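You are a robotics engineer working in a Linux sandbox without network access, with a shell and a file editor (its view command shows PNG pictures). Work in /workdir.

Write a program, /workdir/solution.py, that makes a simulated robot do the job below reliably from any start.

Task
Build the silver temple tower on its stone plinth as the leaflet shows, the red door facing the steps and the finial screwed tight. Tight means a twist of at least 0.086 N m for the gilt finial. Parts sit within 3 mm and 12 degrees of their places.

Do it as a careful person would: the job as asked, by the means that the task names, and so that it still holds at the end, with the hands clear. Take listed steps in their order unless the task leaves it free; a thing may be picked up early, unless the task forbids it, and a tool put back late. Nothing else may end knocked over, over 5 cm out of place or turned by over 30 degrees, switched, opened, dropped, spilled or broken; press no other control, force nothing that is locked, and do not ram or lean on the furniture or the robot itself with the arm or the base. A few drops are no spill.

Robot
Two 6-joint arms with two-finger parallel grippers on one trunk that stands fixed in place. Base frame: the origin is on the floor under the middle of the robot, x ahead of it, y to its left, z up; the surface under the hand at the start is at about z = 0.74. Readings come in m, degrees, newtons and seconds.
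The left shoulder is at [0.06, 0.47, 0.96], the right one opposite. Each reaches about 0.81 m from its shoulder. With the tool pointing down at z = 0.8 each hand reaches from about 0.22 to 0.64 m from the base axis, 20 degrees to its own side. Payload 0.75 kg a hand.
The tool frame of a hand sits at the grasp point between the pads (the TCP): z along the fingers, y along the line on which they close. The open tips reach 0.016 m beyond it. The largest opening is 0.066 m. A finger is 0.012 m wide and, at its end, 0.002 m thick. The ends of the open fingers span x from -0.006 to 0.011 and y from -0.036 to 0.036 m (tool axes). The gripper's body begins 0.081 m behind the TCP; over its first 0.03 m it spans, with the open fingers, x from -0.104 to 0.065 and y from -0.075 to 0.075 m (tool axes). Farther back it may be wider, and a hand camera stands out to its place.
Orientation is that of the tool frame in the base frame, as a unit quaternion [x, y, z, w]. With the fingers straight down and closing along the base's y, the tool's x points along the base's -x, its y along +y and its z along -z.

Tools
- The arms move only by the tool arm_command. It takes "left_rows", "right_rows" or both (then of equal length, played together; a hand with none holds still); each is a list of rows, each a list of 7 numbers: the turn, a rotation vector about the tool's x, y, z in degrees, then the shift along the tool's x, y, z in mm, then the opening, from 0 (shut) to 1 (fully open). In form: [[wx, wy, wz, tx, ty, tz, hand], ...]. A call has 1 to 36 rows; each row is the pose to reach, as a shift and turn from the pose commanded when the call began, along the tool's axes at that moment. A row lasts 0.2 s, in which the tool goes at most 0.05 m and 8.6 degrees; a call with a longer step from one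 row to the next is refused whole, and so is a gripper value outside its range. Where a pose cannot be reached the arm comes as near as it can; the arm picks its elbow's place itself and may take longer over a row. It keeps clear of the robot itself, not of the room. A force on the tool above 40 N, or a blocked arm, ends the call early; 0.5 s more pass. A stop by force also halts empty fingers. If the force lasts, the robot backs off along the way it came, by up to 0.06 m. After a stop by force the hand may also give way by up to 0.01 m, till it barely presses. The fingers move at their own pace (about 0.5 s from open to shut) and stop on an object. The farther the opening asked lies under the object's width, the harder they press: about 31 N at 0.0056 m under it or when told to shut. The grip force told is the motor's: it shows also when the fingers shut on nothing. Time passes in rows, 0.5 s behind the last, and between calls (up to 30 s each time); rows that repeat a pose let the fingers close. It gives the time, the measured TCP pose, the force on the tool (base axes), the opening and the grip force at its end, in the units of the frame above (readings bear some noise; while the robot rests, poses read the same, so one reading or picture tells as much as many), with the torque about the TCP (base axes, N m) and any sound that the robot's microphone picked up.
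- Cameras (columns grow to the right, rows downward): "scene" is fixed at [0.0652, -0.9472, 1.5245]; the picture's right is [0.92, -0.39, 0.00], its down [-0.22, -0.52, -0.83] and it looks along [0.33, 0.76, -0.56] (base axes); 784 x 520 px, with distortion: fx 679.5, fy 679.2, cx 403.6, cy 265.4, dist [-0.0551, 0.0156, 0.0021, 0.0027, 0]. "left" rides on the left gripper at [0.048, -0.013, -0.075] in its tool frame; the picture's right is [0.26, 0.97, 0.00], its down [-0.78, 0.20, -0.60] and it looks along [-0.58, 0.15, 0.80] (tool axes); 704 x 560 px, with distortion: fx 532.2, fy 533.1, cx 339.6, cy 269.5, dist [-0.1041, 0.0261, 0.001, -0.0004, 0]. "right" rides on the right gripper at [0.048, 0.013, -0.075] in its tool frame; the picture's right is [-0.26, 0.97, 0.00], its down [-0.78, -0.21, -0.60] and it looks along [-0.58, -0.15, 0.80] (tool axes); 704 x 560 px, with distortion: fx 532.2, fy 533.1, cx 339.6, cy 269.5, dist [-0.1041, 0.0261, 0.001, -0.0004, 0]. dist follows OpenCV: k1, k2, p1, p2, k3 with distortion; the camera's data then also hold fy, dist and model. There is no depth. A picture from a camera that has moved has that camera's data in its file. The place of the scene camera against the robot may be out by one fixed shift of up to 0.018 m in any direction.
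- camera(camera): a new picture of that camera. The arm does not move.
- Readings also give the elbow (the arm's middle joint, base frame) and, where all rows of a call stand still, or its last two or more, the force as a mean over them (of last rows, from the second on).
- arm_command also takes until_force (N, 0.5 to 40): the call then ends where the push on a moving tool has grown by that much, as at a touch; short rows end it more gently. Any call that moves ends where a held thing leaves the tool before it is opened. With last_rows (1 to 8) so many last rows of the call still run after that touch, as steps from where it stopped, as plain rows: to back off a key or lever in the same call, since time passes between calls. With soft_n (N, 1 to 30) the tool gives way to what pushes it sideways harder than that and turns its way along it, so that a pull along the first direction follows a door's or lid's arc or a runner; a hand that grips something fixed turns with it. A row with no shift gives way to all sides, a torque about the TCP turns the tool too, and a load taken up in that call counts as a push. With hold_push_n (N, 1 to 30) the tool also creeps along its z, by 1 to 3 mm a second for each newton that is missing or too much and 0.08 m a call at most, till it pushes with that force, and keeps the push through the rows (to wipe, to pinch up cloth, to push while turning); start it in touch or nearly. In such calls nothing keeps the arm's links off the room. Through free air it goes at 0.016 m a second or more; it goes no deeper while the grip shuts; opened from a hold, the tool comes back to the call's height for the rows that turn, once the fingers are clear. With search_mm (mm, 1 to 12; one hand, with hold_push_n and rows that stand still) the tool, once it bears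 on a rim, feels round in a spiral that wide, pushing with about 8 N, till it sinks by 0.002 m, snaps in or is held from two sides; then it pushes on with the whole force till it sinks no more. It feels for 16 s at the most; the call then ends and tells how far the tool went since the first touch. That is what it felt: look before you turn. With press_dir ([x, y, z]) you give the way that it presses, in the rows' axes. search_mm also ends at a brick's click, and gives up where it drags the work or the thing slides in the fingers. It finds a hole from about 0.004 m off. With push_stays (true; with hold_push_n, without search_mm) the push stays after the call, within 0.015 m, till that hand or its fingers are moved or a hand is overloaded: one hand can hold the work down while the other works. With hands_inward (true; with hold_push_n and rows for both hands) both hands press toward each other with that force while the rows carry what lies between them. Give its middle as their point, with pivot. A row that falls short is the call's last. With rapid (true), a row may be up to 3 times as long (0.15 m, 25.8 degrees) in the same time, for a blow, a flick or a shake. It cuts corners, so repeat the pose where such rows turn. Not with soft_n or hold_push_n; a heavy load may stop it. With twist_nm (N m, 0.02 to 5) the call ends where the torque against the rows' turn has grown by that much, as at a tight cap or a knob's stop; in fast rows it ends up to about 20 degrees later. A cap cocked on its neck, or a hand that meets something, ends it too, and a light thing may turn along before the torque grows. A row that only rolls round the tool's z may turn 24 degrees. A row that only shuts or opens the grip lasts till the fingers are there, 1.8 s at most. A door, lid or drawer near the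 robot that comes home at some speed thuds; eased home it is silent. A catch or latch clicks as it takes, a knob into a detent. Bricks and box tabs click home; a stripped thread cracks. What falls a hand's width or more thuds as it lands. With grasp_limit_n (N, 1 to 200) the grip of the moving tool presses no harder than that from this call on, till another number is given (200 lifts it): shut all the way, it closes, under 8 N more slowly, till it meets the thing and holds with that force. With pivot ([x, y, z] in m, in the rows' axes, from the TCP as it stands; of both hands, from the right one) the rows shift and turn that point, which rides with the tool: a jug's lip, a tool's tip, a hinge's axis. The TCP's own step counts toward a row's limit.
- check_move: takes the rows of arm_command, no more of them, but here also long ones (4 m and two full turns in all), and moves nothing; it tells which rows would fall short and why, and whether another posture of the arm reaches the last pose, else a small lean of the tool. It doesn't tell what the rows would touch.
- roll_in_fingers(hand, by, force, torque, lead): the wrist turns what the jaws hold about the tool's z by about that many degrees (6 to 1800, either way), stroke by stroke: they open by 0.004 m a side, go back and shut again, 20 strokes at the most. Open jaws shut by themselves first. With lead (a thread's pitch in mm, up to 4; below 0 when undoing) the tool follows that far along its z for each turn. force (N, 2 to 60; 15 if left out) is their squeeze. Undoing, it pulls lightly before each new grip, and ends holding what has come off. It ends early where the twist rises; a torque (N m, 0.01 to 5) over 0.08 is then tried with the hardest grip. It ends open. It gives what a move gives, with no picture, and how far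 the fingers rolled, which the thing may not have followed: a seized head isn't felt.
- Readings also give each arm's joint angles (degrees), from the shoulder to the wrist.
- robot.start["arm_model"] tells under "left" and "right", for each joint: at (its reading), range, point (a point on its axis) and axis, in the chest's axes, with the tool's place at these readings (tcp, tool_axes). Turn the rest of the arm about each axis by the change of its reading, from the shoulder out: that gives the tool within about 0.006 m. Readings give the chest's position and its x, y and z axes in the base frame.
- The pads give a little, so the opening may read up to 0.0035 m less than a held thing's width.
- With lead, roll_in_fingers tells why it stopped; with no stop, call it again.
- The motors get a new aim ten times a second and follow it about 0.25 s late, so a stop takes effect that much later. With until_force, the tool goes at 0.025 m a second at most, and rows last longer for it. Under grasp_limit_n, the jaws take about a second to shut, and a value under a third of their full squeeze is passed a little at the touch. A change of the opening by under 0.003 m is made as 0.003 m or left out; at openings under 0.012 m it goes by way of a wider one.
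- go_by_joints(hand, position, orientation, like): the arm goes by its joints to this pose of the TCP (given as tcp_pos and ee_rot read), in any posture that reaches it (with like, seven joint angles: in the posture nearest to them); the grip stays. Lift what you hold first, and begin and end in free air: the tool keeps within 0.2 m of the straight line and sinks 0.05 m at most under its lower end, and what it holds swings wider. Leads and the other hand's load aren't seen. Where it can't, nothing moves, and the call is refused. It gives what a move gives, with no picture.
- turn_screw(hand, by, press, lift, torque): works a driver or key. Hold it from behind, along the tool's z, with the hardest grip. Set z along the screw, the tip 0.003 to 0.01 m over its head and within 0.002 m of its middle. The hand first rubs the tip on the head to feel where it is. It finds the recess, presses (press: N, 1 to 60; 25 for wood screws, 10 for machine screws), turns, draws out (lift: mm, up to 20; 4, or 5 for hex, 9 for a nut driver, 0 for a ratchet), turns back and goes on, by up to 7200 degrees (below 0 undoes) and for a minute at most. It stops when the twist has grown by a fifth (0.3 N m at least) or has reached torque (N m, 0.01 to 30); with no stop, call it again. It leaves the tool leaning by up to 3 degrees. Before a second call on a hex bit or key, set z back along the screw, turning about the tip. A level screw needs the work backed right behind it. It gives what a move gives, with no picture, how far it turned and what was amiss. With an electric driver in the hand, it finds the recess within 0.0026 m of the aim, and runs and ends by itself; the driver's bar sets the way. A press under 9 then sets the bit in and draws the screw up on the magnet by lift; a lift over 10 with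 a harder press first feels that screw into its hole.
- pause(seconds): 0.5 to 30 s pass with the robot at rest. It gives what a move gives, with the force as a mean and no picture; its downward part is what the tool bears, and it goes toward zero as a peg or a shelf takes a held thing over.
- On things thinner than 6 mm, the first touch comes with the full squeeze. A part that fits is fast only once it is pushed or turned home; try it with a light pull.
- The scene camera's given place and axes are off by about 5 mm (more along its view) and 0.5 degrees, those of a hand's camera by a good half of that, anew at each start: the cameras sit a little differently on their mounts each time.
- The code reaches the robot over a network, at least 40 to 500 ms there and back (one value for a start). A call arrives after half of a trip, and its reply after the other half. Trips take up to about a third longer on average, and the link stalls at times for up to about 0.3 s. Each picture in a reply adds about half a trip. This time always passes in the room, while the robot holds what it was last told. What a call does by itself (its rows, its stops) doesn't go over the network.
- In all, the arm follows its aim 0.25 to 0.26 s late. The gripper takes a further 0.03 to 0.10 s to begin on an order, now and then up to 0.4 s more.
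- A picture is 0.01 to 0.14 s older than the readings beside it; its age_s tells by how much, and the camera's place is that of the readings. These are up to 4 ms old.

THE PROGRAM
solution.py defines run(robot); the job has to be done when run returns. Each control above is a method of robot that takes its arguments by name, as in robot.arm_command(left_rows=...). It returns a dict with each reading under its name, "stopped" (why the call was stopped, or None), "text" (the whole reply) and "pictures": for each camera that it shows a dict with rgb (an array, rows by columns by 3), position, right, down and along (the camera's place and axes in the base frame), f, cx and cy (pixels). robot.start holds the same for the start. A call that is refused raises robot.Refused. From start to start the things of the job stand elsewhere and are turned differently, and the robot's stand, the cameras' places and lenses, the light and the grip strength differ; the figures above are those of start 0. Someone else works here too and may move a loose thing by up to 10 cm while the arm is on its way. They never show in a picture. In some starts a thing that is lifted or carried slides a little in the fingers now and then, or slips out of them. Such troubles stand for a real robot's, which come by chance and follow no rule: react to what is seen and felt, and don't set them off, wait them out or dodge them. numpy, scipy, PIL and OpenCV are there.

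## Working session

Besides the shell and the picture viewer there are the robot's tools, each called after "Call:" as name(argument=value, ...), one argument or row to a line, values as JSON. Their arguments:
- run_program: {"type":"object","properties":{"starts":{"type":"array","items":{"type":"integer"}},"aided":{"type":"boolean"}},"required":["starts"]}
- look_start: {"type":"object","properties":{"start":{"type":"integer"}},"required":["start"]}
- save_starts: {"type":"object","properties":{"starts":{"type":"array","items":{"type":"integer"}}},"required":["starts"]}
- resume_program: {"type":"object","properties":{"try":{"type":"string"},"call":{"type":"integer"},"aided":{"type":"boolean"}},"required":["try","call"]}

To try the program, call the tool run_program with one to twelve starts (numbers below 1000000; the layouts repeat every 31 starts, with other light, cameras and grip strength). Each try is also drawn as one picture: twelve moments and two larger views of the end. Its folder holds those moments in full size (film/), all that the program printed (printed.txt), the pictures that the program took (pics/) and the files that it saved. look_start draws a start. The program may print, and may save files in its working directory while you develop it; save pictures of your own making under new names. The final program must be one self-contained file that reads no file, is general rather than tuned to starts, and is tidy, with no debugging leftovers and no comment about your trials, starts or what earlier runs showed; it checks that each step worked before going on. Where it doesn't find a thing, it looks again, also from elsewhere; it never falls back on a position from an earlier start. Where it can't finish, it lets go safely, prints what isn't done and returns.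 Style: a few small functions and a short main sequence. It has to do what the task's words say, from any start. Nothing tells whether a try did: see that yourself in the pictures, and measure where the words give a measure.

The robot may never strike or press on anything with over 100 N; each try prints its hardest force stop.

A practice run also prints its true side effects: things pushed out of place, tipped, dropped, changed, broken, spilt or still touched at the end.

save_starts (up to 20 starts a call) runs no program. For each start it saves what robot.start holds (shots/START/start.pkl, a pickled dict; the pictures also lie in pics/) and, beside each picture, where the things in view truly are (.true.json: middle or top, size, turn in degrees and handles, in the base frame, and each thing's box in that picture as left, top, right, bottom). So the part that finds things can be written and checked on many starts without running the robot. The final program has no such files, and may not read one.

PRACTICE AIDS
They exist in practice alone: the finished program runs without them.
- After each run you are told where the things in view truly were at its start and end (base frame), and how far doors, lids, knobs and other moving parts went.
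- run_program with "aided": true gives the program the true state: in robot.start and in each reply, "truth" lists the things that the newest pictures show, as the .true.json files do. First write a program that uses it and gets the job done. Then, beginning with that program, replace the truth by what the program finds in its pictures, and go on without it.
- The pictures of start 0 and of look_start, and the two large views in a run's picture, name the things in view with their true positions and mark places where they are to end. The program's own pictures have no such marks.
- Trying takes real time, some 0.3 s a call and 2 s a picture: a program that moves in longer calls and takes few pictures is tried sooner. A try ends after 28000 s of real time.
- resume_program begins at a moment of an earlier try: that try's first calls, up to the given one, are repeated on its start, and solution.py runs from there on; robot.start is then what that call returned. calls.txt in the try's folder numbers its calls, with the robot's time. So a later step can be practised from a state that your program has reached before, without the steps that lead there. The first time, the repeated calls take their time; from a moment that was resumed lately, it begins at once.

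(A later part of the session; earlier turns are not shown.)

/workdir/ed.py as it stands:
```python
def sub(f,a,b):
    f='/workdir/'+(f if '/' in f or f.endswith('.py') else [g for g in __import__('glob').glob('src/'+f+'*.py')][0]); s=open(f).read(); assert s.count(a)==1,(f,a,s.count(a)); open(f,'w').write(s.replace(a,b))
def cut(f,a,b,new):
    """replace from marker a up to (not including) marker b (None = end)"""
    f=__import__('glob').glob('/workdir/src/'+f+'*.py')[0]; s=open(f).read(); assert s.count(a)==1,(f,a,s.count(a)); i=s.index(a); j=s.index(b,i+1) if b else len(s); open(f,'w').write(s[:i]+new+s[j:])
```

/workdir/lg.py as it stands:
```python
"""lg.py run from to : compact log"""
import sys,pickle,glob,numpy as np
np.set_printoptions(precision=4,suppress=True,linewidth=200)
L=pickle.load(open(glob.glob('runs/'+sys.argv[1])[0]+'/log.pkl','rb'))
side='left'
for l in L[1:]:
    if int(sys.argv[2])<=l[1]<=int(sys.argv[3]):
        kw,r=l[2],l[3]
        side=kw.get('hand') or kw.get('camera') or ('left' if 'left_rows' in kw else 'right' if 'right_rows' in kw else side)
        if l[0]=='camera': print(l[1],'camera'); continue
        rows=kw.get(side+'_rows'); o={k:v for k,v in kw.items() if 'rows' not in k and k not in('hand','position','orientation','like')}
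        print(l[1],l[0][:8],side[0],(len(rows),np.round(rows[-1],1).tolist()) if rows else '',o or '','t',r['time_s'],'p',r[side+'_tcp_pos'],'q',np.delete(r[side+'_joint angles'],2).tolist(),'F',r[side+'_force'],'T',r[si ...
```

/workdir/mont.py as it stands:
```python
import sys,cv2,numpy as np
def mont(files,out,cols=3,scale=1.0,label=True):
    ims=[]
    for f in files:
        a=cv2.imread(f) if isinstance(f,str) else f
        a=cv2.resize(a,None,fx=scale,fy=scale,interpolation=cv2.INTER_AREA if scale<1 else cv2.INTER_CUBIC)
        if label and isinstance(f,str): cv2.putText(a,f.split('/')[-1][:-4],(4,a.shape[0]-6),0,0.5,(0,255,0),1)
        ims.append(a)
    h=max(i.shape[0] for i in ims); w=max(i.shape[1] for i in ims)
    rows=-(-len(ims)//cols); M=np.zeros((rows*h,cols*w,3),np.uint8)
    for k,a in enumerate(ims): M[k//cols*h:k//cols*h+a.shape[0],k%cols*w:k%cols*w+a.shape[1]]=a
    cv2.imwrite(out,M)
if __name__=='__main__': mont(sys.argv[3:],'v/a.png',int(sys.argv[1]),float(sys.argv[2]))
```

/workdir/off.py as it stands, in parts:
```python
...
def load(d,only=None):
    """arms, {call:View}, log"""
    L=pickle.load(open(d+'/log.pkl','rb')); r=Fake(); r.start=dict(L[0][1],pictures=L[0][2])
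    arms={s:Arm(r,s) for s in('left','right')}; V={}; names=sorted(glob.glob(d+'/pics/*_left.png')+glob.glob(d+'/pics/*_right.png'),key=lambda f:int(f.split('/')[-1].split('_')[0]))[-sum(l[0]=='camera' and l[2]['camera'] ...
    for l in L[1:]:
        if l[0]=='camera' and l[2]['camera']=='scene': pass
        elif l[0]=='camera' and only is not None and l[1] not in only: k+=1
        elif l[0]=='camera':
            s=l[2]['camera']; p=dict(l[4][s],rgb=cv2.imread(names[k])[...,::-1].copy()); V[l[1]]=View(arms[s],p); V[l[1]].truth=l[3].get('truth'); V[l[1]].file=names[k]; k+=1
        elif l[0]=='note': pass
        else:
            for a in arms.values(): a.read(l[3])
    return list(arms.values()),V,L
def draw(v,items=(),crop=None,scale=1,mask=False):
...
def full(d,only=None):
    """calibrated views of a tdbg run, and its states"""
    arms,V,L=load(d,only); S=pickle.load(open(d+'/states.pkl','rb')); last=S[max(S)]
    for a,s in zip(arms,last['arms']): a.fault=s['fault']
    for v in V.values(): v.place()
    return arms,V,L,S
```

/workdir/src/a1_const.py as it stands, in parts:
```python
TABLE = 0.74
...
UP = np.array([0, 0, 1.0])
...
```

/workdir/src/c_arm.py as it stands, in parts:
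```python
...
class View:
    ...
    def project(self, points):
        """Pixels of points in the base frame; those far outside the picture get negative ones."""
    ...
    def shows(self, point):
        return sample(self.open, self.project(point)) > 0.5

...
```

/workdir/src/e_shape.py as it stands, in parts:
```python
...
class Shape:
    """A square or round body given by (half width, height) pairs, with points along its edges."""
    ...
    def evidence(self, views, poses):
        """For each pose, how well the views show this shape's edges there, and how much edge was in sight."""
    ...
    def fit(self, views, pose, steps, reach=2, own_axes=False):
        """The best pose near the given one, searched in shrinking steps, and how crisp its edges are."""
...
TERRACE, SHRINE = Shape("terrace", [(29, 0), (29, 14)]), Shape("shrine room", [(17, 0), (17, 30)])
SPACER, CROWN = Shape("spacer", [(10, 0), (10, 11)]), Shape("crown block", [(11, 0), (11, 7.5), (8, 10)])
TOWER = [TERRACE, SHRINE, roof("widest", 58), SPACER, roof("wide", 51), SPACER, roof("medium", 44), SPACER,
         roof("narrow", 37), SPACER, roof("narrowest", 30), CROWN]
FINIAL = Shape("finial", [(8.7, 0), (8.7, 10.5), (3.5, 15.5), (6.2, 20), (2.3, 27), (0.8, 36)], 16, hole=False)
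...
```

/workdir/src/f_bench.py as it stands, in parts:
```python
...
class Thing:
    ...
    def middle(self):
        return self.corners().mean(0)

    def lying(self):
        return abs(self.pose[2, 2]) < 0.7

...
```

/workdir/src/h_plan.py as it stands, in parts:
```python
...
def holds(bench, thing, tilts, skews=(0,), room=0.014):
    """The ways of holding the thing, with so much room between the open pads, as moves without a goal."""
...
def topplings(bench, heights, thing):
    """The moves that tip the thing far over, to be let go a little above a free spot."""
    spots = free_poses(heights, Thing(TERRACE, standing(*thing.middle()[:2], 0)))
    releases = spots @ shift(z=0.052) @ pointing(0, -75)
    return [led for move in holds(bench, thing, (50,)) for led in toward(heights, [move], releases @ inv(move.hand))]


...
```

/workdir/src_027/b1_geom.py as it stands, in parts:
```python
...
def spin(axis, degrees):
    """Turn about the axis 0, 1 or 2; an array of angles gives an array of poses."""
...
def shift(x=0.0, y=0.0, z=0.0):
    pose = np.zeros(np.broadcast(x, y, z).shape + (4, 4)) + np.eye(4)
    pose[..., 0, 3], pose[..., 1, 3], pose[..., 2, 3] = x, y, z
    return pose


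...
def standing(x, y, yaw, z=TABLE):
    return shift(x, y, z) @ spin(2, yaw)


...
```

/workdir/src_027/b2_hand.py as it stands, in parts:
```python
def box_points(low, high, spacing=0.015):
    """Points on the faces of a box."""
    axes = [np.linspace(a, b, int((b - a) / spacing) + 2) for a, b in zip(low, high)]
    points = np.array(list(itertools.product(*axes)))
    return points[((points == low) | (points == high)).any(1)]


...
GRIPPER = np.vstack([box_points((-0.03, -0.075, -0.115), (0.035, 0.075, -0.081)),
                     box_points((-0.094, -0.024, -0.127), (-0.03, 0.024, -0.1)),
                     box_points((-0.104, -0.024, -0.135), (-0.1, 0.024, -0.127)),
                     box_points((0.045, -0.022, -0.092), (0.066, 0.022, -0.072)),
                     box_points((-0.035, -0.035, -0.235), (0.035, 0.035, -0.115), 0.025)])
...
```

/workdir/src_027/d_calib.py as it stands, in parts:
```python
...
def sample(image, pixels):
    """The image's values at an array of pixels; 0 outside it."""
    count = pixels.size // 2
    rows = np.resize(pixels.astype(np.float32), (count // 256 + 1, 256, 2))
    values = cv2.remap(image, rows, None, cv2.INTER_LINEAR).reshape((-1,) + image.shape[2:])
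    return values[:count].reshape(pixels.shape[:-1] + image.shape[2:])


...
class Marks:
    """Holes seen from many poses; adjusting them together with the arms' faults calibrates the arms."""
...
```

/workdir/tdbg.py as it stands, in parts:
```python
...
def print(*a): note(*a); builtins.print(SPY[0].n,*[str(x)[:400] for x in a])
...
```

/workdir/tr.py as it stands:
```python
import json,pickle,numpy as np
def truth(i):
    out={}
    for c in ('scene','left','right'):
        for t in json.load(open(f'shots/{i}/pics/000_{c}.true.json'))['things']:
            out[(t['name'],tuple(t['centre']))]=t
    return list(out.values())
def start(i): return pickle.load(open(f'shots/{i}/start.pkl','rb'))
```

```bash
cd /workdir; cat v/f3.txt | cut -c1-220; for r in 186 187 188 189 190 191; do echo == $r; grep -E "MOVE|no move|mishap|found|at grasp" runs/028_start$r/notes.txt | cut -c1-110; done
```

```text
170 44 11s ([0.317, 0.177, 0.749], 90) [([0.336, 0.19, 0.749], 2.42)] [2.42, 2.42, 2.26] | false [1.31] | terrace -0.62
168 44 20s ([0.272, -0.032, 0.749], 90) [([0.268, -0.049, 0.749], 2.92)] [2.92, 2.92, 2.32] | false [1.31] | terrace -0.57
169 44 24s ([0.386, 0.195, 0.749], 90) [([0.369, 0.188, 0.749], 3.05)] [3.05, 3.05, 2.33] | false [1.52] | terrace -0.58
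170 601 12s ([0.317, 0.177, 0.749], 90) [([0.336, 0.189, 0.749], 2.25)] [2.24, 2.24, 2.16] | false [1.43] | finial -0.45
169 875 21s ([0.386, 0.195, 0.749], 90) [([0.369, 0.188, 0.749], 2.87)] [2.87, 2.87, 2.31] | false [1.57] | medium roof -0.36
171 44 17s ([0.396, 0.104, 0.749], 90) [([0.413, 0.113, 0.749], 3.29)] [3.29, 3.29, 2.62] | false [1.49] | terrace -0.55
168 428 25s ([0.272, -0.032, 0.749], 90) [([0.268, -0.05, 0.749], 3.01)] [3.01, 2.5, 2.41] | false [1.33] | spacer -0.08
171 124 16s ([0.396, 0.104, 0.749], 90) [([0.413, 0.113, 0.749], 3.21)] [3.21, 3.21, 2.63] | false [1.51] | terrace -0.58
169 1098 20s ([0.386, 0.195, 0.749], 90) [([0.369, 0.188, 0.749], 2.92)] [2.92, 2.92, 2.41] | false [1.54] | narrow roof -0.32
168 636 22s ([0.272, -0.032, 0.749], 90) [([0.268, -0.049, 0.749], 2.93)] [2.93, 2.93, 2.32] | false [1.31] | narrow roof -0.21
172 44 14s ([0.416, 0.048, 0.749], 90) [([0.408, 0.032, 0.749], 3.42)] [3.42, 3.42, 2.63] | false [1.46] | terrace -0.62
173 44 13s ([0.253, 0.048, 0.749], 90) [([0.247, 0.061, 0.749], 3.57)] [3.56, 3.56, 2.36] | false [1.63] | terrace -0.64
174 44 15s ([0.273, 0.216, 0.749], 90) [([0.276, 0.236, 0.749], 2.29)] [2.29, 2.29, 1.66] | false [1.24] | terrace -0.61
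172 202 14s ([0.416, 0.048, 0.749], 90) [([0.408, 0.032, 0.749], 3.34)] [3.34, 3.34, 2.62] | false [1.24] | shrine 0.41
173 617 13s ([0.253, 0.048, 0.749], 90) [([0.247, 0.061, 0.749], 3.56)] [3.56, 3.56, 2.4] | false [1.72] | medium roof -0.47
174 1048 16s ([0.273, 0.049, 0.749], 90) [([0.264, 0.069, 0.749], 3.15)] [3.15, 3.15, 2.14] | false [1.18] | finial -0.1
172 490 15s ([0.416, 0.048, 0.749], 90) [([0.408, 0.032, 0.749], 3.36)] [3.36, 3.36, 2.67] | false [1.27] | spacer -0.25
173 934 15s ([0.253, 0.048, 0.749], 90) [([0.247, 0.061, 0.749], 3.53)] [3.53, 3.53, 2.39] | false [1.64] | crown block 0.18
174 1165 45s ([0.276, 0.002, 0.758], 0) [([0.274, 0.005, 0.74], 4.12)] [1.68, 1.66, 1.61] | false [1.26] | finial -0.13
175 44 101s ([0.592, 0.107, 0.749], 90) [([0.607, 0.117, 0.749], 2.64)] [2.64, 2.64, 1.28] | false [1.54] | terrace -0.65
176 44 116s ([0.497, 0.281, 0.749], 90) [([0.495, 0.265, 0.749], 2.71)] [2.71, 2.71, 2.08] | false [1.36] | terrace -0.59
177 44 76s ([0.261, -0.105, 0.749], 90) [([0.278, -0.119, 0.749], 3.06)] [3.06, 3.06, 2.33] | false [1.32] | terrace -0.6
175 174 26s ([0.592, 0.107, 0.749], 90) [([0.607, 0.117, 0.749], 2.64)] [2.64, 2.64, 1.31] | false [1.61] | shrine 0.4
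176 334 18s ([0.497, 0.281, 0.749], 90) [([0.495, 0.265, 0.749], 2.8)] [2.8, 2.8, 2.11] | false [1.42] | shrine 0.44
177 595 14s ([0.261, -0.105, 0.749], 90) [([0.278, -0.119, 0.749], 2.96)] [2.96, 2.96, 2.32] | false [1.34] | narrowest roof -0.22
175 287 13s ([0.592, 0.107, 0.749], 90) [([0.607, 0.117, 0.749], 2.64)] [2.64, 2.64, 1.27] | false [1.65] | widest roof -0.27
178 44 12s ([0.407, -0.172, 0.749], 90) [([0.424, -0.185, 0.749], 3.0)] [3.0, 3.0, 2.36] | false [1.31] | terrace -0.62
176 866 16s ([0.497, 0.281, 0.749], 90) [([0.495, 0.265, 0.749], 2.81)] [2.81, 2.81, 2.09] | false [1.37] | narrowest roof -0.07
179 44 21s ([0.458, 0.292, 0.749], 90) [([0.446, 0.309, 0.749], 3.05)] [3.05, 3.05, 2.16] | false [1.18] | terrace -0.64
178 434 11s ([0.407, -0.172, 0.749], 90) [([0.424, -0.185, 0.749], 2.71)] [2.71, 2.71, 2.19] | false [1.43] | spacer -0.08
179 470 8s ([0.458, 0.292, 0.749], 90) [([0.446, 0.309, 0.749], 3.01)] [3.01, 3.01, 2.17] | false [1.16] | shrine 0.53
179 525 10s ([0.458, 0.292, 0.749], 90) [([0.446, 0.309, 0.749], 3.07)] [3.07, 3.07, 2.1] | false [1.77] | shrine 0.52
== 186
  44 found 13 of 13 plinth [0.407 0.021] 98
  44 no move terrace
  44 no move shrine room
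  44 no move spacer
  44 no move spacer
  44 MOVE spacer right tilt 50 0 [ 0.289 -0.104  0.746] -> [ 0.339 -0.102  0.791]
  54 at grasp [ 1.4  1.2 -2.  -0.  -0.2  0.6]
  66 MOVE spacer left tilt -42 0 [0.533 0.181 0.746] -> [0.546 0.175 0.75 ]
  80 at grasp [-0.2  0.7 -0.2 -0.  -0.1  0.2]
  91 no move crown block
  91 no move narrowest roof
  91 MOVE wide roof right tilt 50 0 [ 0.533 -0.238  0.748] -> [ 0.563 -0.249  0.791]
 105 at grasp [ 3.3  2.1 -1.6 -0.5  0.1  0.6]
 116 no move narrow roof
 171 found 11 of 13 plinth [0.407 0.021] 98
== 187
  44 found 13 of 13 plinth [0.416 0.026] 125
  44 MOVE terrace right tilt 50 0 [ 0.482 -0.125  0.747] -> [ 0.488 -0.124  0.791]
  57 at grasp [ 2.2  3.3 -3.8 -0.6  0.2  0.7]
  57 mishap the hand does not get to the terrace
  64 MOVE shrine room left tilt 42 0 [0.57  0.28  0.755] -> [0.578 0.267 0.757]
  72 at grasp [-0.7 -0.5  0.8  0.2  0.1  0.2]
  85 no move spacer
  85 no move spacer
  85 MOVE spacer left tilt 50 0 [0.258 0.383 0.746] -> [0.322 0.348 0.791]
  95 at grasp [ 1.8  1.1 -2.9 -0.1 -0.3  0.5]
 108 no move spacer
 108 no move spacer
 108 no move spacer
 108 no move crown block
 108 MOVE narrowest roof left tilt 42 0 [0.546 0.181 0.748] -> [0.553 0.182 0.76 ]
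 114 at grasp [-0.7 -0.2 -0.2 -0.  -0.1 -0.3]
 123 MOVE wide roof right tilt 50 0 [ 0.34  -0.18   0.748] -> [ 0.358 -0.156  0.791]
 134 at grasp [ 1.2  1.3 -2.9 -0.1 -0.4  0.5]
 146 no move narrow roof
 204 found 11 of 13 plinth [0.416 0.026] 125
== 188
  44 found 13 of 13 plinth [0.341 0.028] -97
  44 MOVE terrace right tilt 50 0 [0.484 0.076 0.747] -> [ 0.414 -0.077  0.791]
  58 at grasp [ 4.2  0.9 -0.8  0.   0.4  0.1]
  69 no move shrine room
  69 MOVE spacer right tilt 50 0 [ 0.41  -0.168  0.746] -> [ 0.439 -0.152  0.791]
  79 at grasp [ 1.3  1.8 -2.1 -0.5 -0.1  0.6]
  91 MOVE spacer left tilt 42 0 [0.469 0.357 0.746] -> [0.475 0.356 0.75 ]
 101 at grasp [ 0.8 -0.1  0.5 -0.1  0.  -0.1]
 112 MOVE crown block right tilt 50 0 [ 0.253 -0.263  0.745] -> [ 0.253 -0.237  0.791]
 123 at grasp [ 0.6 -0.6 -2.3  0.2 -0.4  0.1]
 135 no move narrowest roof
 135 no move wide roof
 135 MOVE narrow roof right tilt 50 0 [ 0.395 -0.243  0.748] -> [ 0.383 -0.231  0.791]
 146 at grasp [ 1.3  0.5 -2.4 -0.1 -0.1  0.4]
 219 found 12 of 13 plinth [0.341 0.028] -97
== 189
  44 found 13 of 13 plinth [ 0.504 -0.091] 13
  44 no move terrace
  44 MOVE shrine room left tilt 42 0 [0.482 0.102 0.755] -> [0.465 0.091 0.757]
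  52 at grasp [-0.   0.6  0.5 -0.2  0.  -0.1]
  62 MOVE spacer right tilt 50 0 [ 0.311 -0.057  0.746] -> [ 0.314 -0.002  0.791]
  75 at grasp [ 2.5  1.5 -1.9 -0.1  0.2  0.4]
  88 no move spacer
  88 no move spacer
  88 MOVE spacer right tilt 42 0 [ 0.446 -0.388  0.746] -> [ 0.448 -0.39   0.75 ]
  91 mishap the spacer is not where it should be
  98 no move crown block
  98 no move narrowest roof
  98 MOVE wide roof right tilt 50 0 [ 0.355 -0.331  0.748] -> [ 0.339 -0.302  0.791]
 107 at grasp [ 2.   1.7 -2.5  0.   0.1  0.2]
 119 no move narrow roof
 176 found 11 of 13 plinth [ 0.504 -0.091] 13
== 190
  44 found 13 of 13 plinth [ 0.502 -0.037] 94
  44 MOVE terrace right tilt 50 0 [ 0.579 -0.205  0.747] -> [ 0.588 -0.199  0.791]
  56 at grasp [ 2.6  1.2 -1.6 -0.1  0.3  0.1]
  68 MOVE shrine room left tilt 42 0 [0.381 0.11  0.755] -> [0.36  0.094 0.757]
  77 at grasp [-0.4 -0.8 -0.1 -0.2 -0.2  0.2]
  86 MOVE spacer right tilt 50 0 [ 0.321 -0.311  0.746] -> [ 0.447 -0.152  0.791]
  97 at grasp [ 0.7  0.3 -2.1  0.1 -0.3 -0.1]
 109 MOVE spacer left tilt 42 0 [0.559 0.251 0.746] -> [0.571 0.25  0.75 ]
 121 at grasp [-1.4 -0.3  1.2 -0.   0.1 -0. ]
 131 no move crown block
 131 no move narrowest roof
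 131 MOVE wide roof right tilt 50 0 [ 0.375 -0.214  0.748] -> [ 0.379 -0.236  0.791]
 145 at grasp [ 1.2  1.6 -2.4 -0.1 -0.   1.1]
 158 no move narrow roof
 218 found 11 of 13 plinth [ 0.502 -0.037] 94
== 191
  44 found 13 of 13 plinth [0.466 0.042] -176
  44 no move terrace
  44 no move shrine room
  44 MOVE spacer left tilt 50 0 [0.358 0.222 0.746] -> [0.354 0.246 0.791]
  56 at grasp [ 2.4  1.9 -2.2 -0.2 -0.1  0.9]
  69 no move spacer
  69 no move spacer
  69 MOVE spacer right tilt 42 0 [ 0.467 -0.063  0.746] -> [ 0.475 -0.071  0.75 ]
  79 at grasp [-0.6  0.  -0.   0.1  0.1  0.1]
  92 MOVE crown block right tilt 50 0 [ 0.444 -0.169  0.745] -> [ 0.439 -0.127  0.791]
 104 at grasp [ 2.5  3.3 -3.3 -0.3  0.2  0.7]
 104 mishap the hand does not get to the crown block
 111 MOVE narrowest roof right tilt -46 0 [ 0.358 -0.152  0.748] -> [ 0.371 -0.137  0.76 ]
 126 at grasp [-0.1  0.7 -1.   0.  -0.1 -0.3]
 139 MOVE wide roof right tilt 50 0 [ 0.538 -0.225  0.748] -> [ 0.529 -0.204  0.791]
 153 at grasp [ 4.  -1.6 -1.3  0.3  0.3  0.1]
 165 no move narrow roof
 222 found 11 of 13 plinth [0.466 0.042] -176
```

```bash
cd /workdir; for t in 40 42 45 46 48 -46 -48 -51; do echo "tilt $t:" $(cat runs/02[578]*/notes.txt | grep -A2 "tilt $t " | grep "at grasp" | sed 's/.*\[//' | awk '{printf "(%s %s %s) ",$1,$2,$3}' | cut -c1-330); done; grep -h -B1 " found " runs/027*/notes.txt | grep sits | cut -c1-100; python3 lg.py 028_start186 50 56 | cut -c1-230
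```

```text
tilt 40: (-0.5 -0.3 0.3) (-3.4 -0.3 1.4) (0.5 -0.4 0.8) (0.3 0.1 0.8) (-1. -0.2 0.7) (2.2 -1.9 -3.) (-0.8 3.3 -2.7) (0.6 -0.1 -1.) (0.9 -0.5 -0.4) (-0.9 0. 1.6) (-1.8 -0.7 0.9) (0.6 0.1 -0.5) (-0.1 0. -0.6) (0.4 0.7 -0.9) (-1.1 -0.4 0.6) (0.7 0. 0.1) (-0.7 0.3 1.) (-2.6 -0.6 1.7) (0.2 -0.2 0.4) (0.1 -0.8 0.2) (0.1 -0.7 0.5) (-0.7 0.1 -0.
tilt 42: (-0.6 0.9 0.6) (-0.5 -0.1 0.) (0. 0.8 -0.5) (-0.2 0.2 0.6) (-0.2 0.5 -0.1) (-0.1 -0.6 -0.5) (0.3 -0.3 -0.1) (-0.1 0.6 -0.) (-0. -0.2 -1.) (0.4 -0.7 0.6) (-0.5 0.8 -0.) (0.1 0.2 -0.6) (-0. 0.2 -0.1) (-0.3 -0.8 -0.) (-1.3 0. 0.3) (-0.1 0.8 -0.6) (-0.7 -0.5 0.8) (-0.7 -0.2 -0.2) (0.8 -0.1 0.5) (-0. 0.6 0.5) (-0.4 -0.8 -0.1) (-1.4 -
tilt 45:
tilt 46: (-0.9 0.1 0.1)
tilt 48:
tilt -46: (0.4 -0.4 -0.2) (-0.2 -0.9 -0.4) (-0.1 0.7 -1.)
tilt -48: (0.3 -0.8 -0.5)
tilt -51: (0.5 -0.6 -0.5) (1.3 -0.3 0.7) (0.1 -0.6 0.5)
 601 sits crown block [-0.4 -0.4 -1.   0.   0.  -4.4] 0.66
 354 sits widest roof [ 0.4 -0.3  1.5  0.   0.   3. ] 0.74
 892 sits finial [-0.4 -1.7 -5.5  0.   0.   0. ] -0.15
 287 sits shrine [0.03 0.16 0.04 0.08 0.08 0.16 0.06] 0.08
50 arm_comm r (5, [0.3, -0.0, -0.2, -7.9, -0.1, 9.4, 0.5])  t 126.2 p [0.2989, -0.11, 0.7537] q [39.7, 54.0, 78.6, 38.9, 82.3, 36.3] F [-11.5, -10.6, 10.6] T [-0.33, -0.38, -0.04] op 0.0338 0.0    
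51 arm_comm r (4, [0.0, 0.0, -0.0, 0.0, 0.0, 0.0, 0.5])  t 127.6 p [0.2991, -0.1098, 0.7536] q [39.7, 54.0, 78.6, 38.9, 82.3, 36.4] F [-10.8, -9.5, 10.7] T [-0.35, -0.45, -0.11] op 0.0338 0.1    
52 arm_comm r (4, [0.1, 0.1, -0.1, -0.6, -0.5, 1.3, 0.5])  t 129.2 p [0.2992, -0.1096, 0.7536] q [39.7, 54.0, 78.5, 38.9, 82.3, 36.5] F [-11.2, -9.5, 12.1] T [-0.34, -0.67, -0.31] op 0.0338 0.1    
53 arm_comm r (4, [0.3, -0.1, -0.1, -1.3, -1.2, 1.0, 0.5])  t 130.6 p [0.2994, -0.1093, 0.7533] q [39.8, 54.1, 78.4, 38.8, 82.3, 36.8] F [-14.2, -11.4, 14.2] T [-0.39, -1.28, -0.7] op 0.0338 0.1    
54 arm_comm r (4, [0.2, 0.5, 0.5, -1.5, -4.5, 2.2, 0.5])  t 132.0 p [0.2994, -0.1095, 0.7531] q [39.8, 54.1, 78.4, 38.7, 82.3, 36.8] F [0.4, 3.7, 14.4] T [-0.8, -1.78, -0.35] op 0.0338 0.2    
55 arm_comm r (3, [0.0, -0.0, 0.0, 0.0, 0.0, 0.0, 0.0])  t 133.4 p [0.2993, -0.1096, 0.7531] q [39.8, 54.1, 78.4, 38.7, 82.3, 36.7] F [0.6, 2.9, 13.3] T [-0.72, -1.6, -0.4] op 0.0186 33.2    
56 arm_comm r (8, [-1.4, -1.5, -0.8, 58.7, 7.2, -56.6, 0.0])  t 135.6 p [0.2998, -0.1116, 0.8104] q [39.7, 46.6, 80.4, 38.1, 86.8, 39.4] F [12.0, 11.6, -8.9] T [0.14, -0.28, -0.26] op 0.0186 32.7    
```

```bash
cd /workdir; cat > p3.py <<'EOF'
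from ed import *
sub('b2', '''                     box_points((-0.094, -0.024, -0.127), (-0.03, 0.024, -0.1)),
                     box_points((-0.104, -0.024, -0.135), (-0.1, 0.024, -0.127)),
''', '''                     box_points((-0.104, -0.024, -0.135), (-0.03, 0.024, -0.096)),
''')
sub('h_', "holds(bench, thing, (50,))", "holds(bench, thing, (50, 45))")
EOF
python3 p3.py; cat > f4.py <<'EOF'
from off import *
ims=[]
for d in sorted(glob.glob('runs/028*')):
    L=pickle.load(open(d+'/log.pkl','rb')); S=pickle.load(open(d+'/states.pkl','rb')); c0=max(S)
    cams=[l for l in L[1:] if l[0]=='camera' and l[2]['camera']!='scene']
    T={(t['name'],tuple(t['centre']),t['yaw'],t['tilt']) for l in cams if l[1]>c0 for t in l[3].get('truth') or [] if t['tilt'] and any(k in t['name'] for k in('silver','spacer'))}
    print(d[-3:],c0,sorted(T))
    close=[l[1] for l in cams if l[1]<=c0][-6:]
    arms,V,L,S=full(d,only=close)
    for n,c,y,t in sorted(T):
        v=min(V.values(),key=lambda v:norm(v.eye-c))
        im=draw(v,crop=(c,200),scale=1.6); cv2.putText(im,'%s %d'%(d[-3:],t),(3,14),0,.5,(0,255,0),1); ims.append(im)
ims+=[ims[0]*0]*(-len(ims)%7); cv2.imwrite('v/a.png',np.vstack([np.hstack(ims[k:k+7]) for k in range(0,len(ims),7)]))
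EOF
python3 f4.py | sed 's/silver //g; s/gilt //g'
```

```text
Traceback (most recent call last):
  File "/workdir/f4.py", line 6, in <module>
    T={(t['name'],tuple(t['centre']),t['yaw'],t['tilt']) for l in cams if l[1]>c0 for t in l[3].get('truth') or [] if t['tilt'] and any(k in t['name'] for k in('silver','spacer'))}
                                                                                                                      ~^^^^^^^^
KeyError: 'tilt'
```

```bash
cd /workdir; sed -i "s/if t\['tilt'\] and/if t.get('tilt') and/" f4.py; python3 f4.py | sed 's/silver //g; s/gilt //g'
```

```text
186 126 [('spacer', (0.342, -0.116, 0.745), -162.0, 180), ('spacer', (0.545, 0.178, 0.75), -174.0, 90), ('wide roof', (0.529, -0.24, 0.749), -162.0, 180)]
187 159 [('spacer', (0.324, 0.33, 0.745), -8.0, 180), ('narrowest roof', (0.526, 0.171, 0.749), -79.0, 180), ('shrine room', (0.574, 0.277, 0.757), -150.0, 90), ('wide roof', (0.368, -0.17, 0.749), 8.0, 180)]
188 174 []
189 131 []
190 173 []
191 177 []
```

```bash
cd /workdir; python3 - <<'EOF'
import pickle
L=pickle.load(open('runs/028_start188/log.pkl','rb'))
for l in [l for l in L[1:] if l[0]=='camera'][-14:-10]: print(l[1],[(t['name'],t.get('tilt'),t['centre']) for t in l[3].get('truth') or []][:8], list(l[3].keys())[:6])
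print([l for l in L[1:] if l[0]=='camera'][-1][3].get('truth')[:3])
EOF
```

```text
190 [] ['stopped', 'text', 'taken', 'truth']
192 [] ['stopped', 'text', 'taken', 'truth']
194 [] ['stopped', 'text', 'taken', 'truth']
196 [] ['stopped', 'text', 'taken', 'truth']
[]
```

```bash
cd /workdir; cat > f4.py <<'EOF'
from off import *
ims=[]; K={k.name:k for k in TOWER+[FINIAL]}
for d in sorted(glob.glob('runs/028*')):
    L=pickle.load(open(d+'/log.pkl','rb')); S=pickle.load(open(d+'/states.pkl','rb')); c0=max(S)
    cams=[l for l in L[1:] if l[0]=='camera' and l[2]['camera']!='scene']
    T=[Thing(K[n],p) for n,p,_ in S[c0]['things'] if p[2,2]<.9 and n!='finial']
    close=[l[1] for l in cams if l[1]<=c0][-len(T):]
    arms,V,L,S=full(d,only=close)
    for t,(c,v) in zip(T,V.items()):
        im=draw(v,crop=(t.middle()*[1,1,0]+[0,0,.752],240),scale=1.1); cv2.putText(im,'%s %d %s'%(d[-3:],c,t.shape.name),(3,14),0,.5,(0,255,0),1); ims.append(im)
ims+=[ims[0]*0]*(-len(ims)%6); cv2.imwrite('v/a.png',np.vstack([np.hstack(ims[k:k+6]) for k in range(0,len(ims),6)]))
EOF
python3 f4.py && echo ok
```

```text
ok
```

View /workdir/v/a.png

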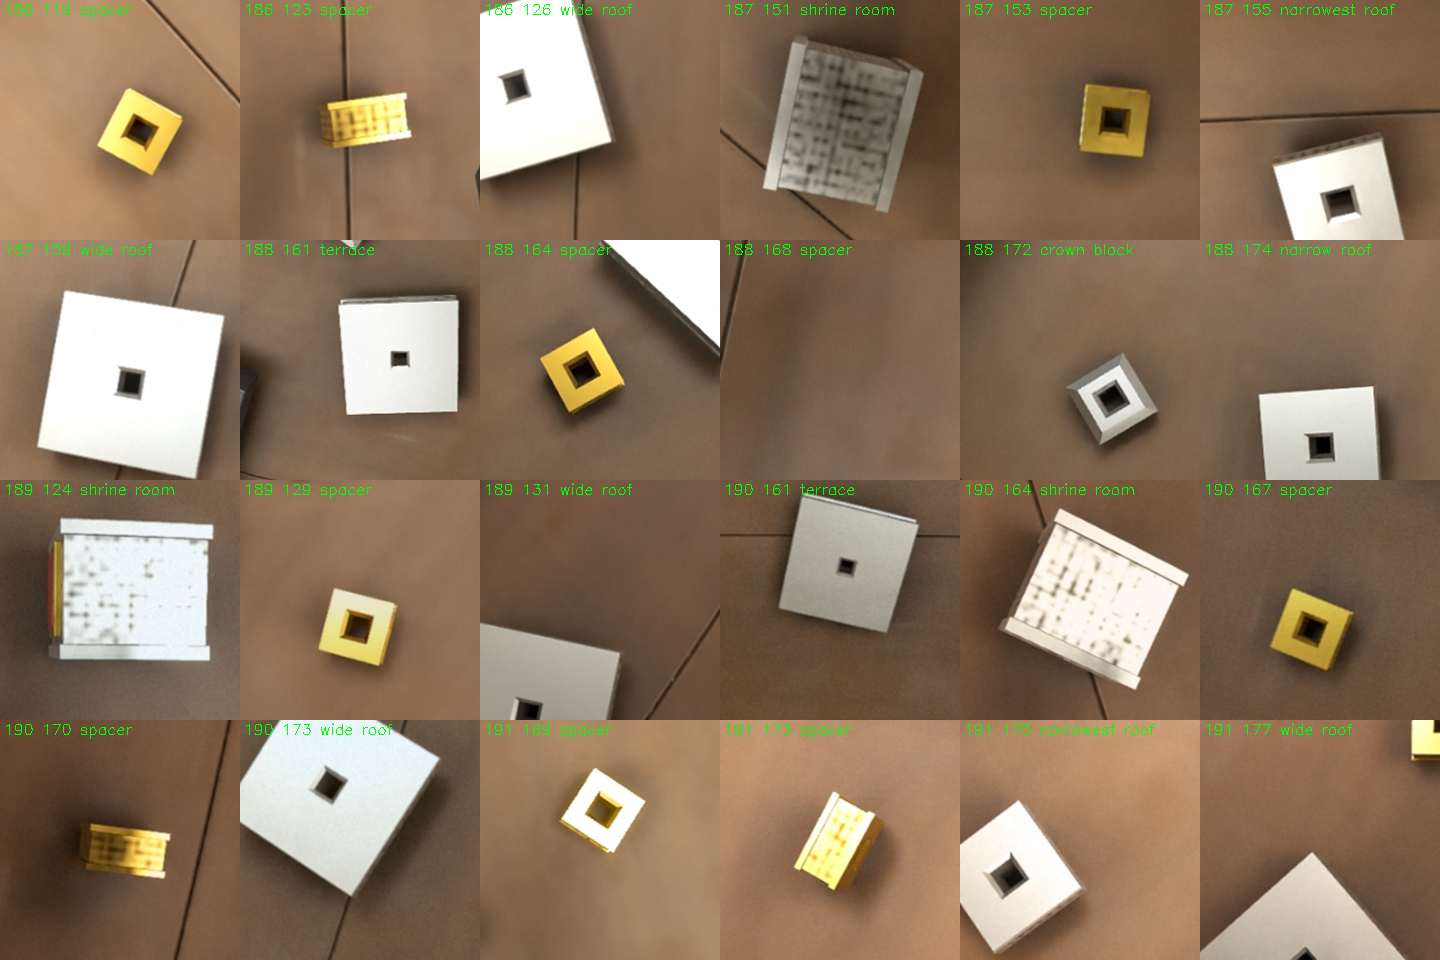

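```bash
cd /workdir; cat > f5.py <<'EOF'
from off import *
K={k.name:k for k in TOWER+[FINIAL]}
def ring(w): 
    s=Shape('r',[(w/2,0),(w/2,.01)],hole=False); E=s.edges; E=E[(E[:,2]>5e-6)&(abs(E[:,5])<.1)].copy(); E[:,6:9]=E[:,9:12]=UP; E[:,12]=1; s.edges=E; return s
W=np.arange(6,12.1,.5); R=[ring(w) for w in W]
for d in sorted(glob.glob('runs/028*')):
    L=pickle.load(open(d+'/log.pkl','rb')); S=pickle.load(open(d+'/states.pkl','rb')); c0=max(S)
    cams=[l[1] for l in L[1:] if l[0]=='camera' and l[2]['camera']!='scene']
    arms,V,L,S=full(d,only=cams[-18:]); vs=list(V.values())
    T=[Thing(K[n],p) for n,p,_ in S[c0]['things'] if n!='finial']
    marks=Marks(vs)
    seen_in = [[view for view, known, _ in marks.sightings if mark in known] for mark in range(len(marks.points))]
    for t in T:
        if t.lying() and t.pose[2,2]>-.2 and t.shape.name!='narrowest roof': continue
        k=norm(marks.points[:,:2]-t.middle()[:2],axis=1).argmin(); p=marks.points[k]; gap=norm(p[:2]-t.middle()[:2]); inv_=t.pose[2,2]<.9
        if not inv_ and t.shape not in (SPACER,TERRACE,SHRINE,CROWN): continue
        sh=Shape('b',[(t.shape.half*1e3,0),(t.shape.half*1e3,t.shape.height*1e3)],hole=False) if inv_ else t.shape
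        poses=standing(p[0],p[1],np.arange(0,90,3)); pose=sh.fit(seen_in[k],poses[sh.evidence(seen_in[k],poses)[0].argmax()],[.0005,.0005,.0005,0,0,2])[0]
        top=(pose@shift(z=t.shape.height))[None]; e=[r.evidence(seen_in[k],top) for r in R]; e=np.array([a[0]/b[0] for a,b in e])
        print(d[-3:],'INV' if inv_ else 'up ',t.shape.name[:9].ljust(9),len(seen_in[k]),'gap %2.0f z %4.1f'%(gap*1e3,(p[2]-TABLE-t.shape.height)*1e3),' '.join('%4.1f'%x for x in e),' d=%.2f'%(e[7]-e[2]))
print(W)
EOF
python3 f5.py | sort -k2,2 -s
```

```text
[ 6.   6.5  7.   7.5  8.   8.5  9.   9.5 10.  10.5 11.  11.5 12. ]
186 INV spacer    10 gap  7 z -1.1  1.9  2.0  2.0  2.0  1.9  1.8  1.7  1.5  1.4  1.1  0.8  0.6  0.3  d=-0.45
186 INV wide roof 8 gap 29 z -1.1  1.9  1.9  1.9  1.8  1.7  1.6  1.5  1.3  1.1  0.9  0.7  0.5  0.2  d=-0.56
187 INV spacer    8 gap 11 z -0.7  2.0  2.0  2.0  1.9  1.8  1.7  1.6  1.4  1.2  1.0  0.8  0.5  0.3  d=-0.55
187 INV narrowest 10 gap 22 z -1.4  1.8  1.8  1.8  1.7  1.6  1.5  1.3  1.1  0.9  0.7  0.5  0.2 -0.0  d=-0.61
187 INV wide roof 10 gap  8 z -1.4  1.7  1.7  1.7  1.6  1.5  1.4  1.2  1.0  0.8  0.6  0.3  0.1 -0.2  d=-0.64
188 INV terrace   12 gap 21 z -1.4  1.9  2.0  2.0  1.9  1.9  1.8  1.7  1.5  1.4  1.1  0.9  0.6  0.3  d=-0.43
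188 INV spacer    10 gap  7 z -1.2  1.8  1.9  2.0  2.0  2.0  1.9  1.8  1.7  1.6  1.3  1.1  0.8  0.4  d=-0.27
188 INV crown blo 6 gap 16 z -1.6  1.9  2.0  2.0  2.0  2.0  1.9  1.7  1.6  1.3  1.1  0.7  0.5  0.2  d=-0.43
188 INV narrow ro 10 gap 28 z -1.2  1.9  2.0  2.0  1.9  1.8  1.6  1.4  1.2  1.1  0.9  0.6  0.4  0.1  d=-0.71
189 INV spacer    10 gap  8 z -1.0  1.8  1.8  1.9  1.8  1.8  1.7  1.6  1.5  1.4  1.2  1.0  0.8  0.5  d=-0.32
189 INV wide roof 8 gap 42 z -1.2  1.7  1.7  1.7  1.6  1.4  1.2  1.1  1.0  0.9  0.8  0.6  0.4  0.2  d=-0.73
190 INV terrace   8 gap 19 z -1.6  1.6  1.6  1.5  1.4  1.3  1.2  1.1  1.0  0.9  0.8  0.6  0.5  0.3  d=-0.48
190 INV spacer    10 gap 10 z -1.5  1.8  1.8  1.8  1.8  1.8  1.7  1.6  1.4  1.3  1.1  0.8  0.6  0.3  d=-0.43
190 INV wide roof 10 gap 19 z -1.3  1.8  1.8  1.8  1.7  1.6  1.4  1.3  1.2  1.0  0.8  0.6  0.3  0.1  d=-0.57
191 INV spacer    10 gap  9 z -1.6  1.5  1.7  1.8  1.8  1.9  1.8  1.8  1.7  1.5  1.3  1.1  0.8  0.5  d=-0.10
191 INV narrowest 10 gap 21 z -1.1  1.8  1.8  1.8  1.8  1.7  1.6  1.4  1.2  1.0  0.7  0.5  0.2 -0.0  d=-0.61
191 INV wide roof 8 gap 39 z -1.2  2.0  2.0  2.0  1.9  1.8  1.7  1.6  1.4  1.3  1.1  0.9  0.6  0.4  d=-0.55
186 up  terrace   9 gap  0 z  0.0  1.9  1.8  1.7  1.6  1.4  1.2  1.0  0.7  0.4  0.1 -0.1 -0.4 -0.6  d=-1.02
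186 up  shrine ro 6 gap  0 z  0.3  2.0  1.9  1.8  1.6  1.4  1.1  0.7  0.4  0.0 -0.3 -0.6 -0.8 -1.0  d=-1.40
186 up  spacer    11 gap  0 z -0.3  2.0  1.9  1.8  1.6  1.4  1.2  0.9  0.6  0.3 -0.0 -0.3 -0.5 -0.7  d=-1.17
186 up  spacer    11 gap  0 z -0.0  2.1  2.0  1.9  1.7  1.5  1.3  1.0  0.7  0.4  0.1 -0.2 -0.4 -0.6  d=-1.22
186 up  crown blo 9 gap  0 z -0.3  2.0  1.9  1.8  1.6  1.4  1.2  0.9  0.6  0.2 -0.1 -0.3 -0.5 -0.5  d=-1.20
187 up  terrace   12 gap  1 z  0.0  2.0  1.9  1.8  1.6  1.4  1.2  0.9  0.6  0.3 -0.0 -0.3 -0.5 -0.7  d=-1.20
187 up  spacer    8 gap  0 z -0.2  2.2  2.1  2.0  1.8  1.6  1.3  1.0  0.6  0.3 -0.1 -0.3 -0.5 -0.7  d=-1.37
187 up  spacer    12 gap  0 z -0.1  2.0  1.9  1.8  1.6  1.4  1.2  0.9  0.6  0.3 -0.0 -0.3 -0.5 -0.7  d=-1.19
187 up  spacer    9 gap  0 z  0.3  2.0  1.9  1.8  1.7  1.5  1.3  1.0  0.8  0.5  0.2 -0.0 -0.2 -0.4  d=-1.05
187 up  crown blo 8 gap  0 z -0.1  2.1  2.0  1.9  1.7  1.5  1.2  0.9  0.6  0.2 -0.2 -0.5 -0.6 -0.6  d=-1.34
188 up  shrine ro 8 gap  0 z -0.2  2.5  2.5  2.4  2.2  2.0  1.7  1.3  0.9  0.4 -0.0 -0.4 -0.7 -0.9  d=-1.48
188 up  spacer    10 gap  0 z  0.0  2.2  2.2  2.1  2.0  1.9  1.6  1.4  1.0  0.7  0.4  0.1 -0.2 -0.4  d=-1.10
188 up  spacer    3 gap  1 z  0.3  1.4  1.3  1.2  1.1  0.9  0.6  0.4  0.2 -0.0 -0.2 -0.2 -0.3 -0.3  d=-1.05
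189 up  terrace   10 gap  0 z  0.5  2.1  2.0  1.9  1.8  1.6  1.3  1.1  0.8  0.4  0.1 -0.1 -0.4 -0.6  d=-1.15
189 up  spacer    10 gap  0 z  0.0  2.1  2.0  1.9  1.8  1.6  1.3  1.0  0.7  0.4  0.1 -0.2 -0.4 -0.6  d=-1.20
189 up  spacer    10 gap  0 z -0.0  2.0  1.9  1.8  1.7  1.5  1.2  1.0  0.6  0.3  0.0 -0.2 -0.5 -0.6  d=-1.19
189 up  spacer    4 gap 54 z  0.5  1.9  1.9  1.8  1.6  1.4  1.2  0.9  0.6  0.3  0.0 -0.2 -0.4 -0.6  d=-1.17
189 up  crown blo 10 gap  0 z -0.1  2.0  1.9  1.8  1.6  1.4  1.2  0.9  0.6  0.2 -0.1 -0.4 -0.5 -0.4  d=-1.24
190 up  spacer    12 gap  0 z -0.0  2.1  2.0  1.9  1.8  1.6  1.3  1.0  0.7  0.3  0.0 -0.2 -0.4 -0.6  d=-1.25
190 up  spacer    8 gap  0 z -0.3  2.2  2.1  2.0  1.9  1.7  1.4  1.1  0.7  0.4  0.0 -0.2 -0.5 -0.6  d=-1.29
190 up  crown blo 5 gap  0 z -0.0  2.1  2.0  1.9  1.7  1.5  1.2  0.9  0.6  0.2 -0.1 -0.4 -0.5 -0.3  d=-1.29
191 up  terrace   9 gap  0 z  0.2  2.2  2.1  2.1  1.9  1.7  1.5  1.3  1.0  0.7  0.3  0.0 -0.2 -0.4  d=-1.08
191 up  shrine ro 9 gap  0 z -0.1  2.2  2.2  2.1  2.0  1.8  1.6  1.3  1.0  0.7  0.3  0.0 -0.3 -0.5  d=-1.11
191 up  spacer    8 gap  0 z -0.2  2.2  2.2  2.1  2.0  1.8  1.5  1.2  0.8  0.5  0.1 -0.2 -0.4 -0.7  d=-1.26
191 up  spacer    10 gap  0 z  0.2  2.2  2.2  2.1  1.9  1.7  1.5  1.2  0.8  0.5  0.2 -0.1 -0.4 -0.5  d=-1.22
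191 up  crown blo 10 gap  0 z  0.1  2.1  2.0  1.9  1.8  1.6  1.3  1.0  0.7  0.3 -0.0 -0.3 -0.4 -0.5  d=-1.27
```

```bash
cd /workdir; cat > f6.py <<'EOF'
from off import *
K={k.name:k for k in TOWER+[FINIAL]}
R=[Shape('r',[(w/2,-.01),(w/2,0)],hole=False) for w in (6.5,10)]
def photo(vs,p):
    rings=p+spin(2,np.arange(0,360,10))[:,:3,0]*np.array([0,.0052,.0075])[:,None,None]
    t=np.array([sample(v.tones,v.project(rings)) for v in vs if v.shows(rings).all()])
    face=np.median(t[:,2],1)[:,None]
    return np.median(norm(t[:,1]-face,axis=-1).mean(1)/norm(t[:,0]-face,axis=-1).mean(1))
for d in sys.argv[1:]:
    L=pickle.load(open(d+'/log.pkl','rb')); S=pickle.load(open(d+'/states.pkl','rb'))
    cams=[l[1] for l in L[1:] if l[0]=='camera' and l[2]['camera']!='scene']
    c0=max(S) if '028' in d else min(k for k in S if k>=cams[17])
    arms,V,L,S=full(d,only=cams[-18:] if '028' in d else cams[:18]); vs=list(V.values())
    T=[Thing(K[n],p) for n,p,_ in S[c0]['things'] if n!='finial']
    marks=Marks(vs); out={0:[],1:[]}
    seen_in = [[view for view, known, _ in marks.sightings if mark in known] for mark in range(len(marks.points))]
    for t in T:
        if t.lying() and t.pose[2,2]>-.2 and t.shape.name!='narrowest roof': continue
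        k=norm(marks.points[:,:2]-t.middle()[:2],axis=1).argmin(); p=marks.points[k]; inv_=t.pose[2,2]<.9
        poses=shift(*p)@spin(2,np.arange(0,90,10)); e=[np.divide(*r.evidence(seen_in[k],poses)).mean() for r in R]
        out[int(inv_)].append((e[1]-e[0],photo(seen_in[k],p),(p[2]-TABLE-t.shape.height)*1e3))
    for i,o in out.items():
        if o: print(d[5:],'INV' if i else 'up ',np.min(o,0).round(2),np.max(o,0).round(2),flush=True)
EOF
ls -d runs/028_* runs/027_* runs/025_* | xargs -n3 -P2 python3 f6.py | sort -k2,2 -s
```

```text
028_start186 INV [-0.99  0.14 -1.12] [-0.83  0.19 -1.1 ]
028_start189 INV [-1.25  0.12 -1.15] [-0.8   0.22 -0.96]
028_start187 INV [-1.18  0.11 -1.38] [-1.04  0.15 -0.66]
028_start188 INV [-1.17  0.11 -1.62] [-0.68  0.21 -1.21]
028_start190 INV [-1.14  0.11 -1.58] [-0.86  0.17 -1.31]
028_start191 INV [-1.04  0.14 -1.61] [-0.48  0.29 -1.13]
025_start125 up  [-1.76  0.04 -0.22] [-1.43  0.06  0.14]
025_start128 up  [-1.91  0.03 -0.29] [-1.54  0.05  0.35]
025_start126 up  [-1.94  0.02 -0.42] [-1.41  0.13  0.3 ]
025_start129 up  [-1.87  0.03 -0.38] [-1.33  0.08  0.46]
025_start130 up  [-1.86  0.03 -0.35] [-1.46  0.07  0.2 ]
025_start127 up  [-1.84  0.03 -0.52] [-1.49  0.06  0.28]
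025_start131 up  [-1.87  0.03 -0.13] [-1.46  0.07  0.08]
025_start134 up  [-1.9   0.03 -0.3 ] [-1.54  0.06  0.42]
025_start132 up  [-1.74  0.04 -0.41] [-1.37  0.06  0.37]
025_start135 up  [-1.8   0.03 -0.18] [-1.59  0.04  0.43]
025_start133 up  [-1.85  0.03 -0.21] [-1.42  0.07  0.22]
025_start136 up  [-1.83  0.03 -0.45] [-1.4   0.07  0.24]
027_start168 up  [-1.82  0.03 -0.18] [-1.34  0.07  0.31]
027_start171 up  [-1.87  0.03 -0.38] [-1.41  0.06  0.28]
027_start169 up  [-1.9   0.03 -0.16] [-1.39  0.05  0.22]
027_start172 up  [-1.82  0.03 -0.31] [-1.38  0.06  0.14]
027_start170 up  [-1.79  0.03 -0.36] [-1.46  0.05  0.46]
027_start173 up  [-1.91  0.02 -0.42] [-1.33  0.07  0.5 ]
027_start174 up  [-1.83  0.03 -0.59] [-1.32  0.07  0.3 ]
027_start175 up  [-1.68  0.02 -0.61] [-1.35  0.06  0.25]
027_start177 up  [-1.68  0.03 -0.37] [-1.42  0.05  0.2 ]
027_start178 up  [-1.82  0.02 -0.36] [-1.5   0.06  0.15]
027_start176 up  [-1.95  0.02 -0.24] [-1.55  0.05  0.21]
027_start179 up  [-1.88  0.02 -0.64] [-1.1   0.16  0.25]
028_start186 up  [-1.82  0.03 -0.25] [-1.44  0.05  0.27]
028_start189 up  [-1.79  0.03 -0.38] [-1.5   0.05  0.54]
028_start187 up  [-1.8   0.02 -0.18] [-1.44  0.05  0.25]
028_start188 up  [-2.01  0.03 -0.26] [-1.33  0.1   0.3 ]
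028_start190 up  [-1.93  0.02 -0.32] [-1.62  0.05  0.13]
028_start191 up  [-1.68  0.03 -0.25] [-1.51  0.06  0.3 ]
```

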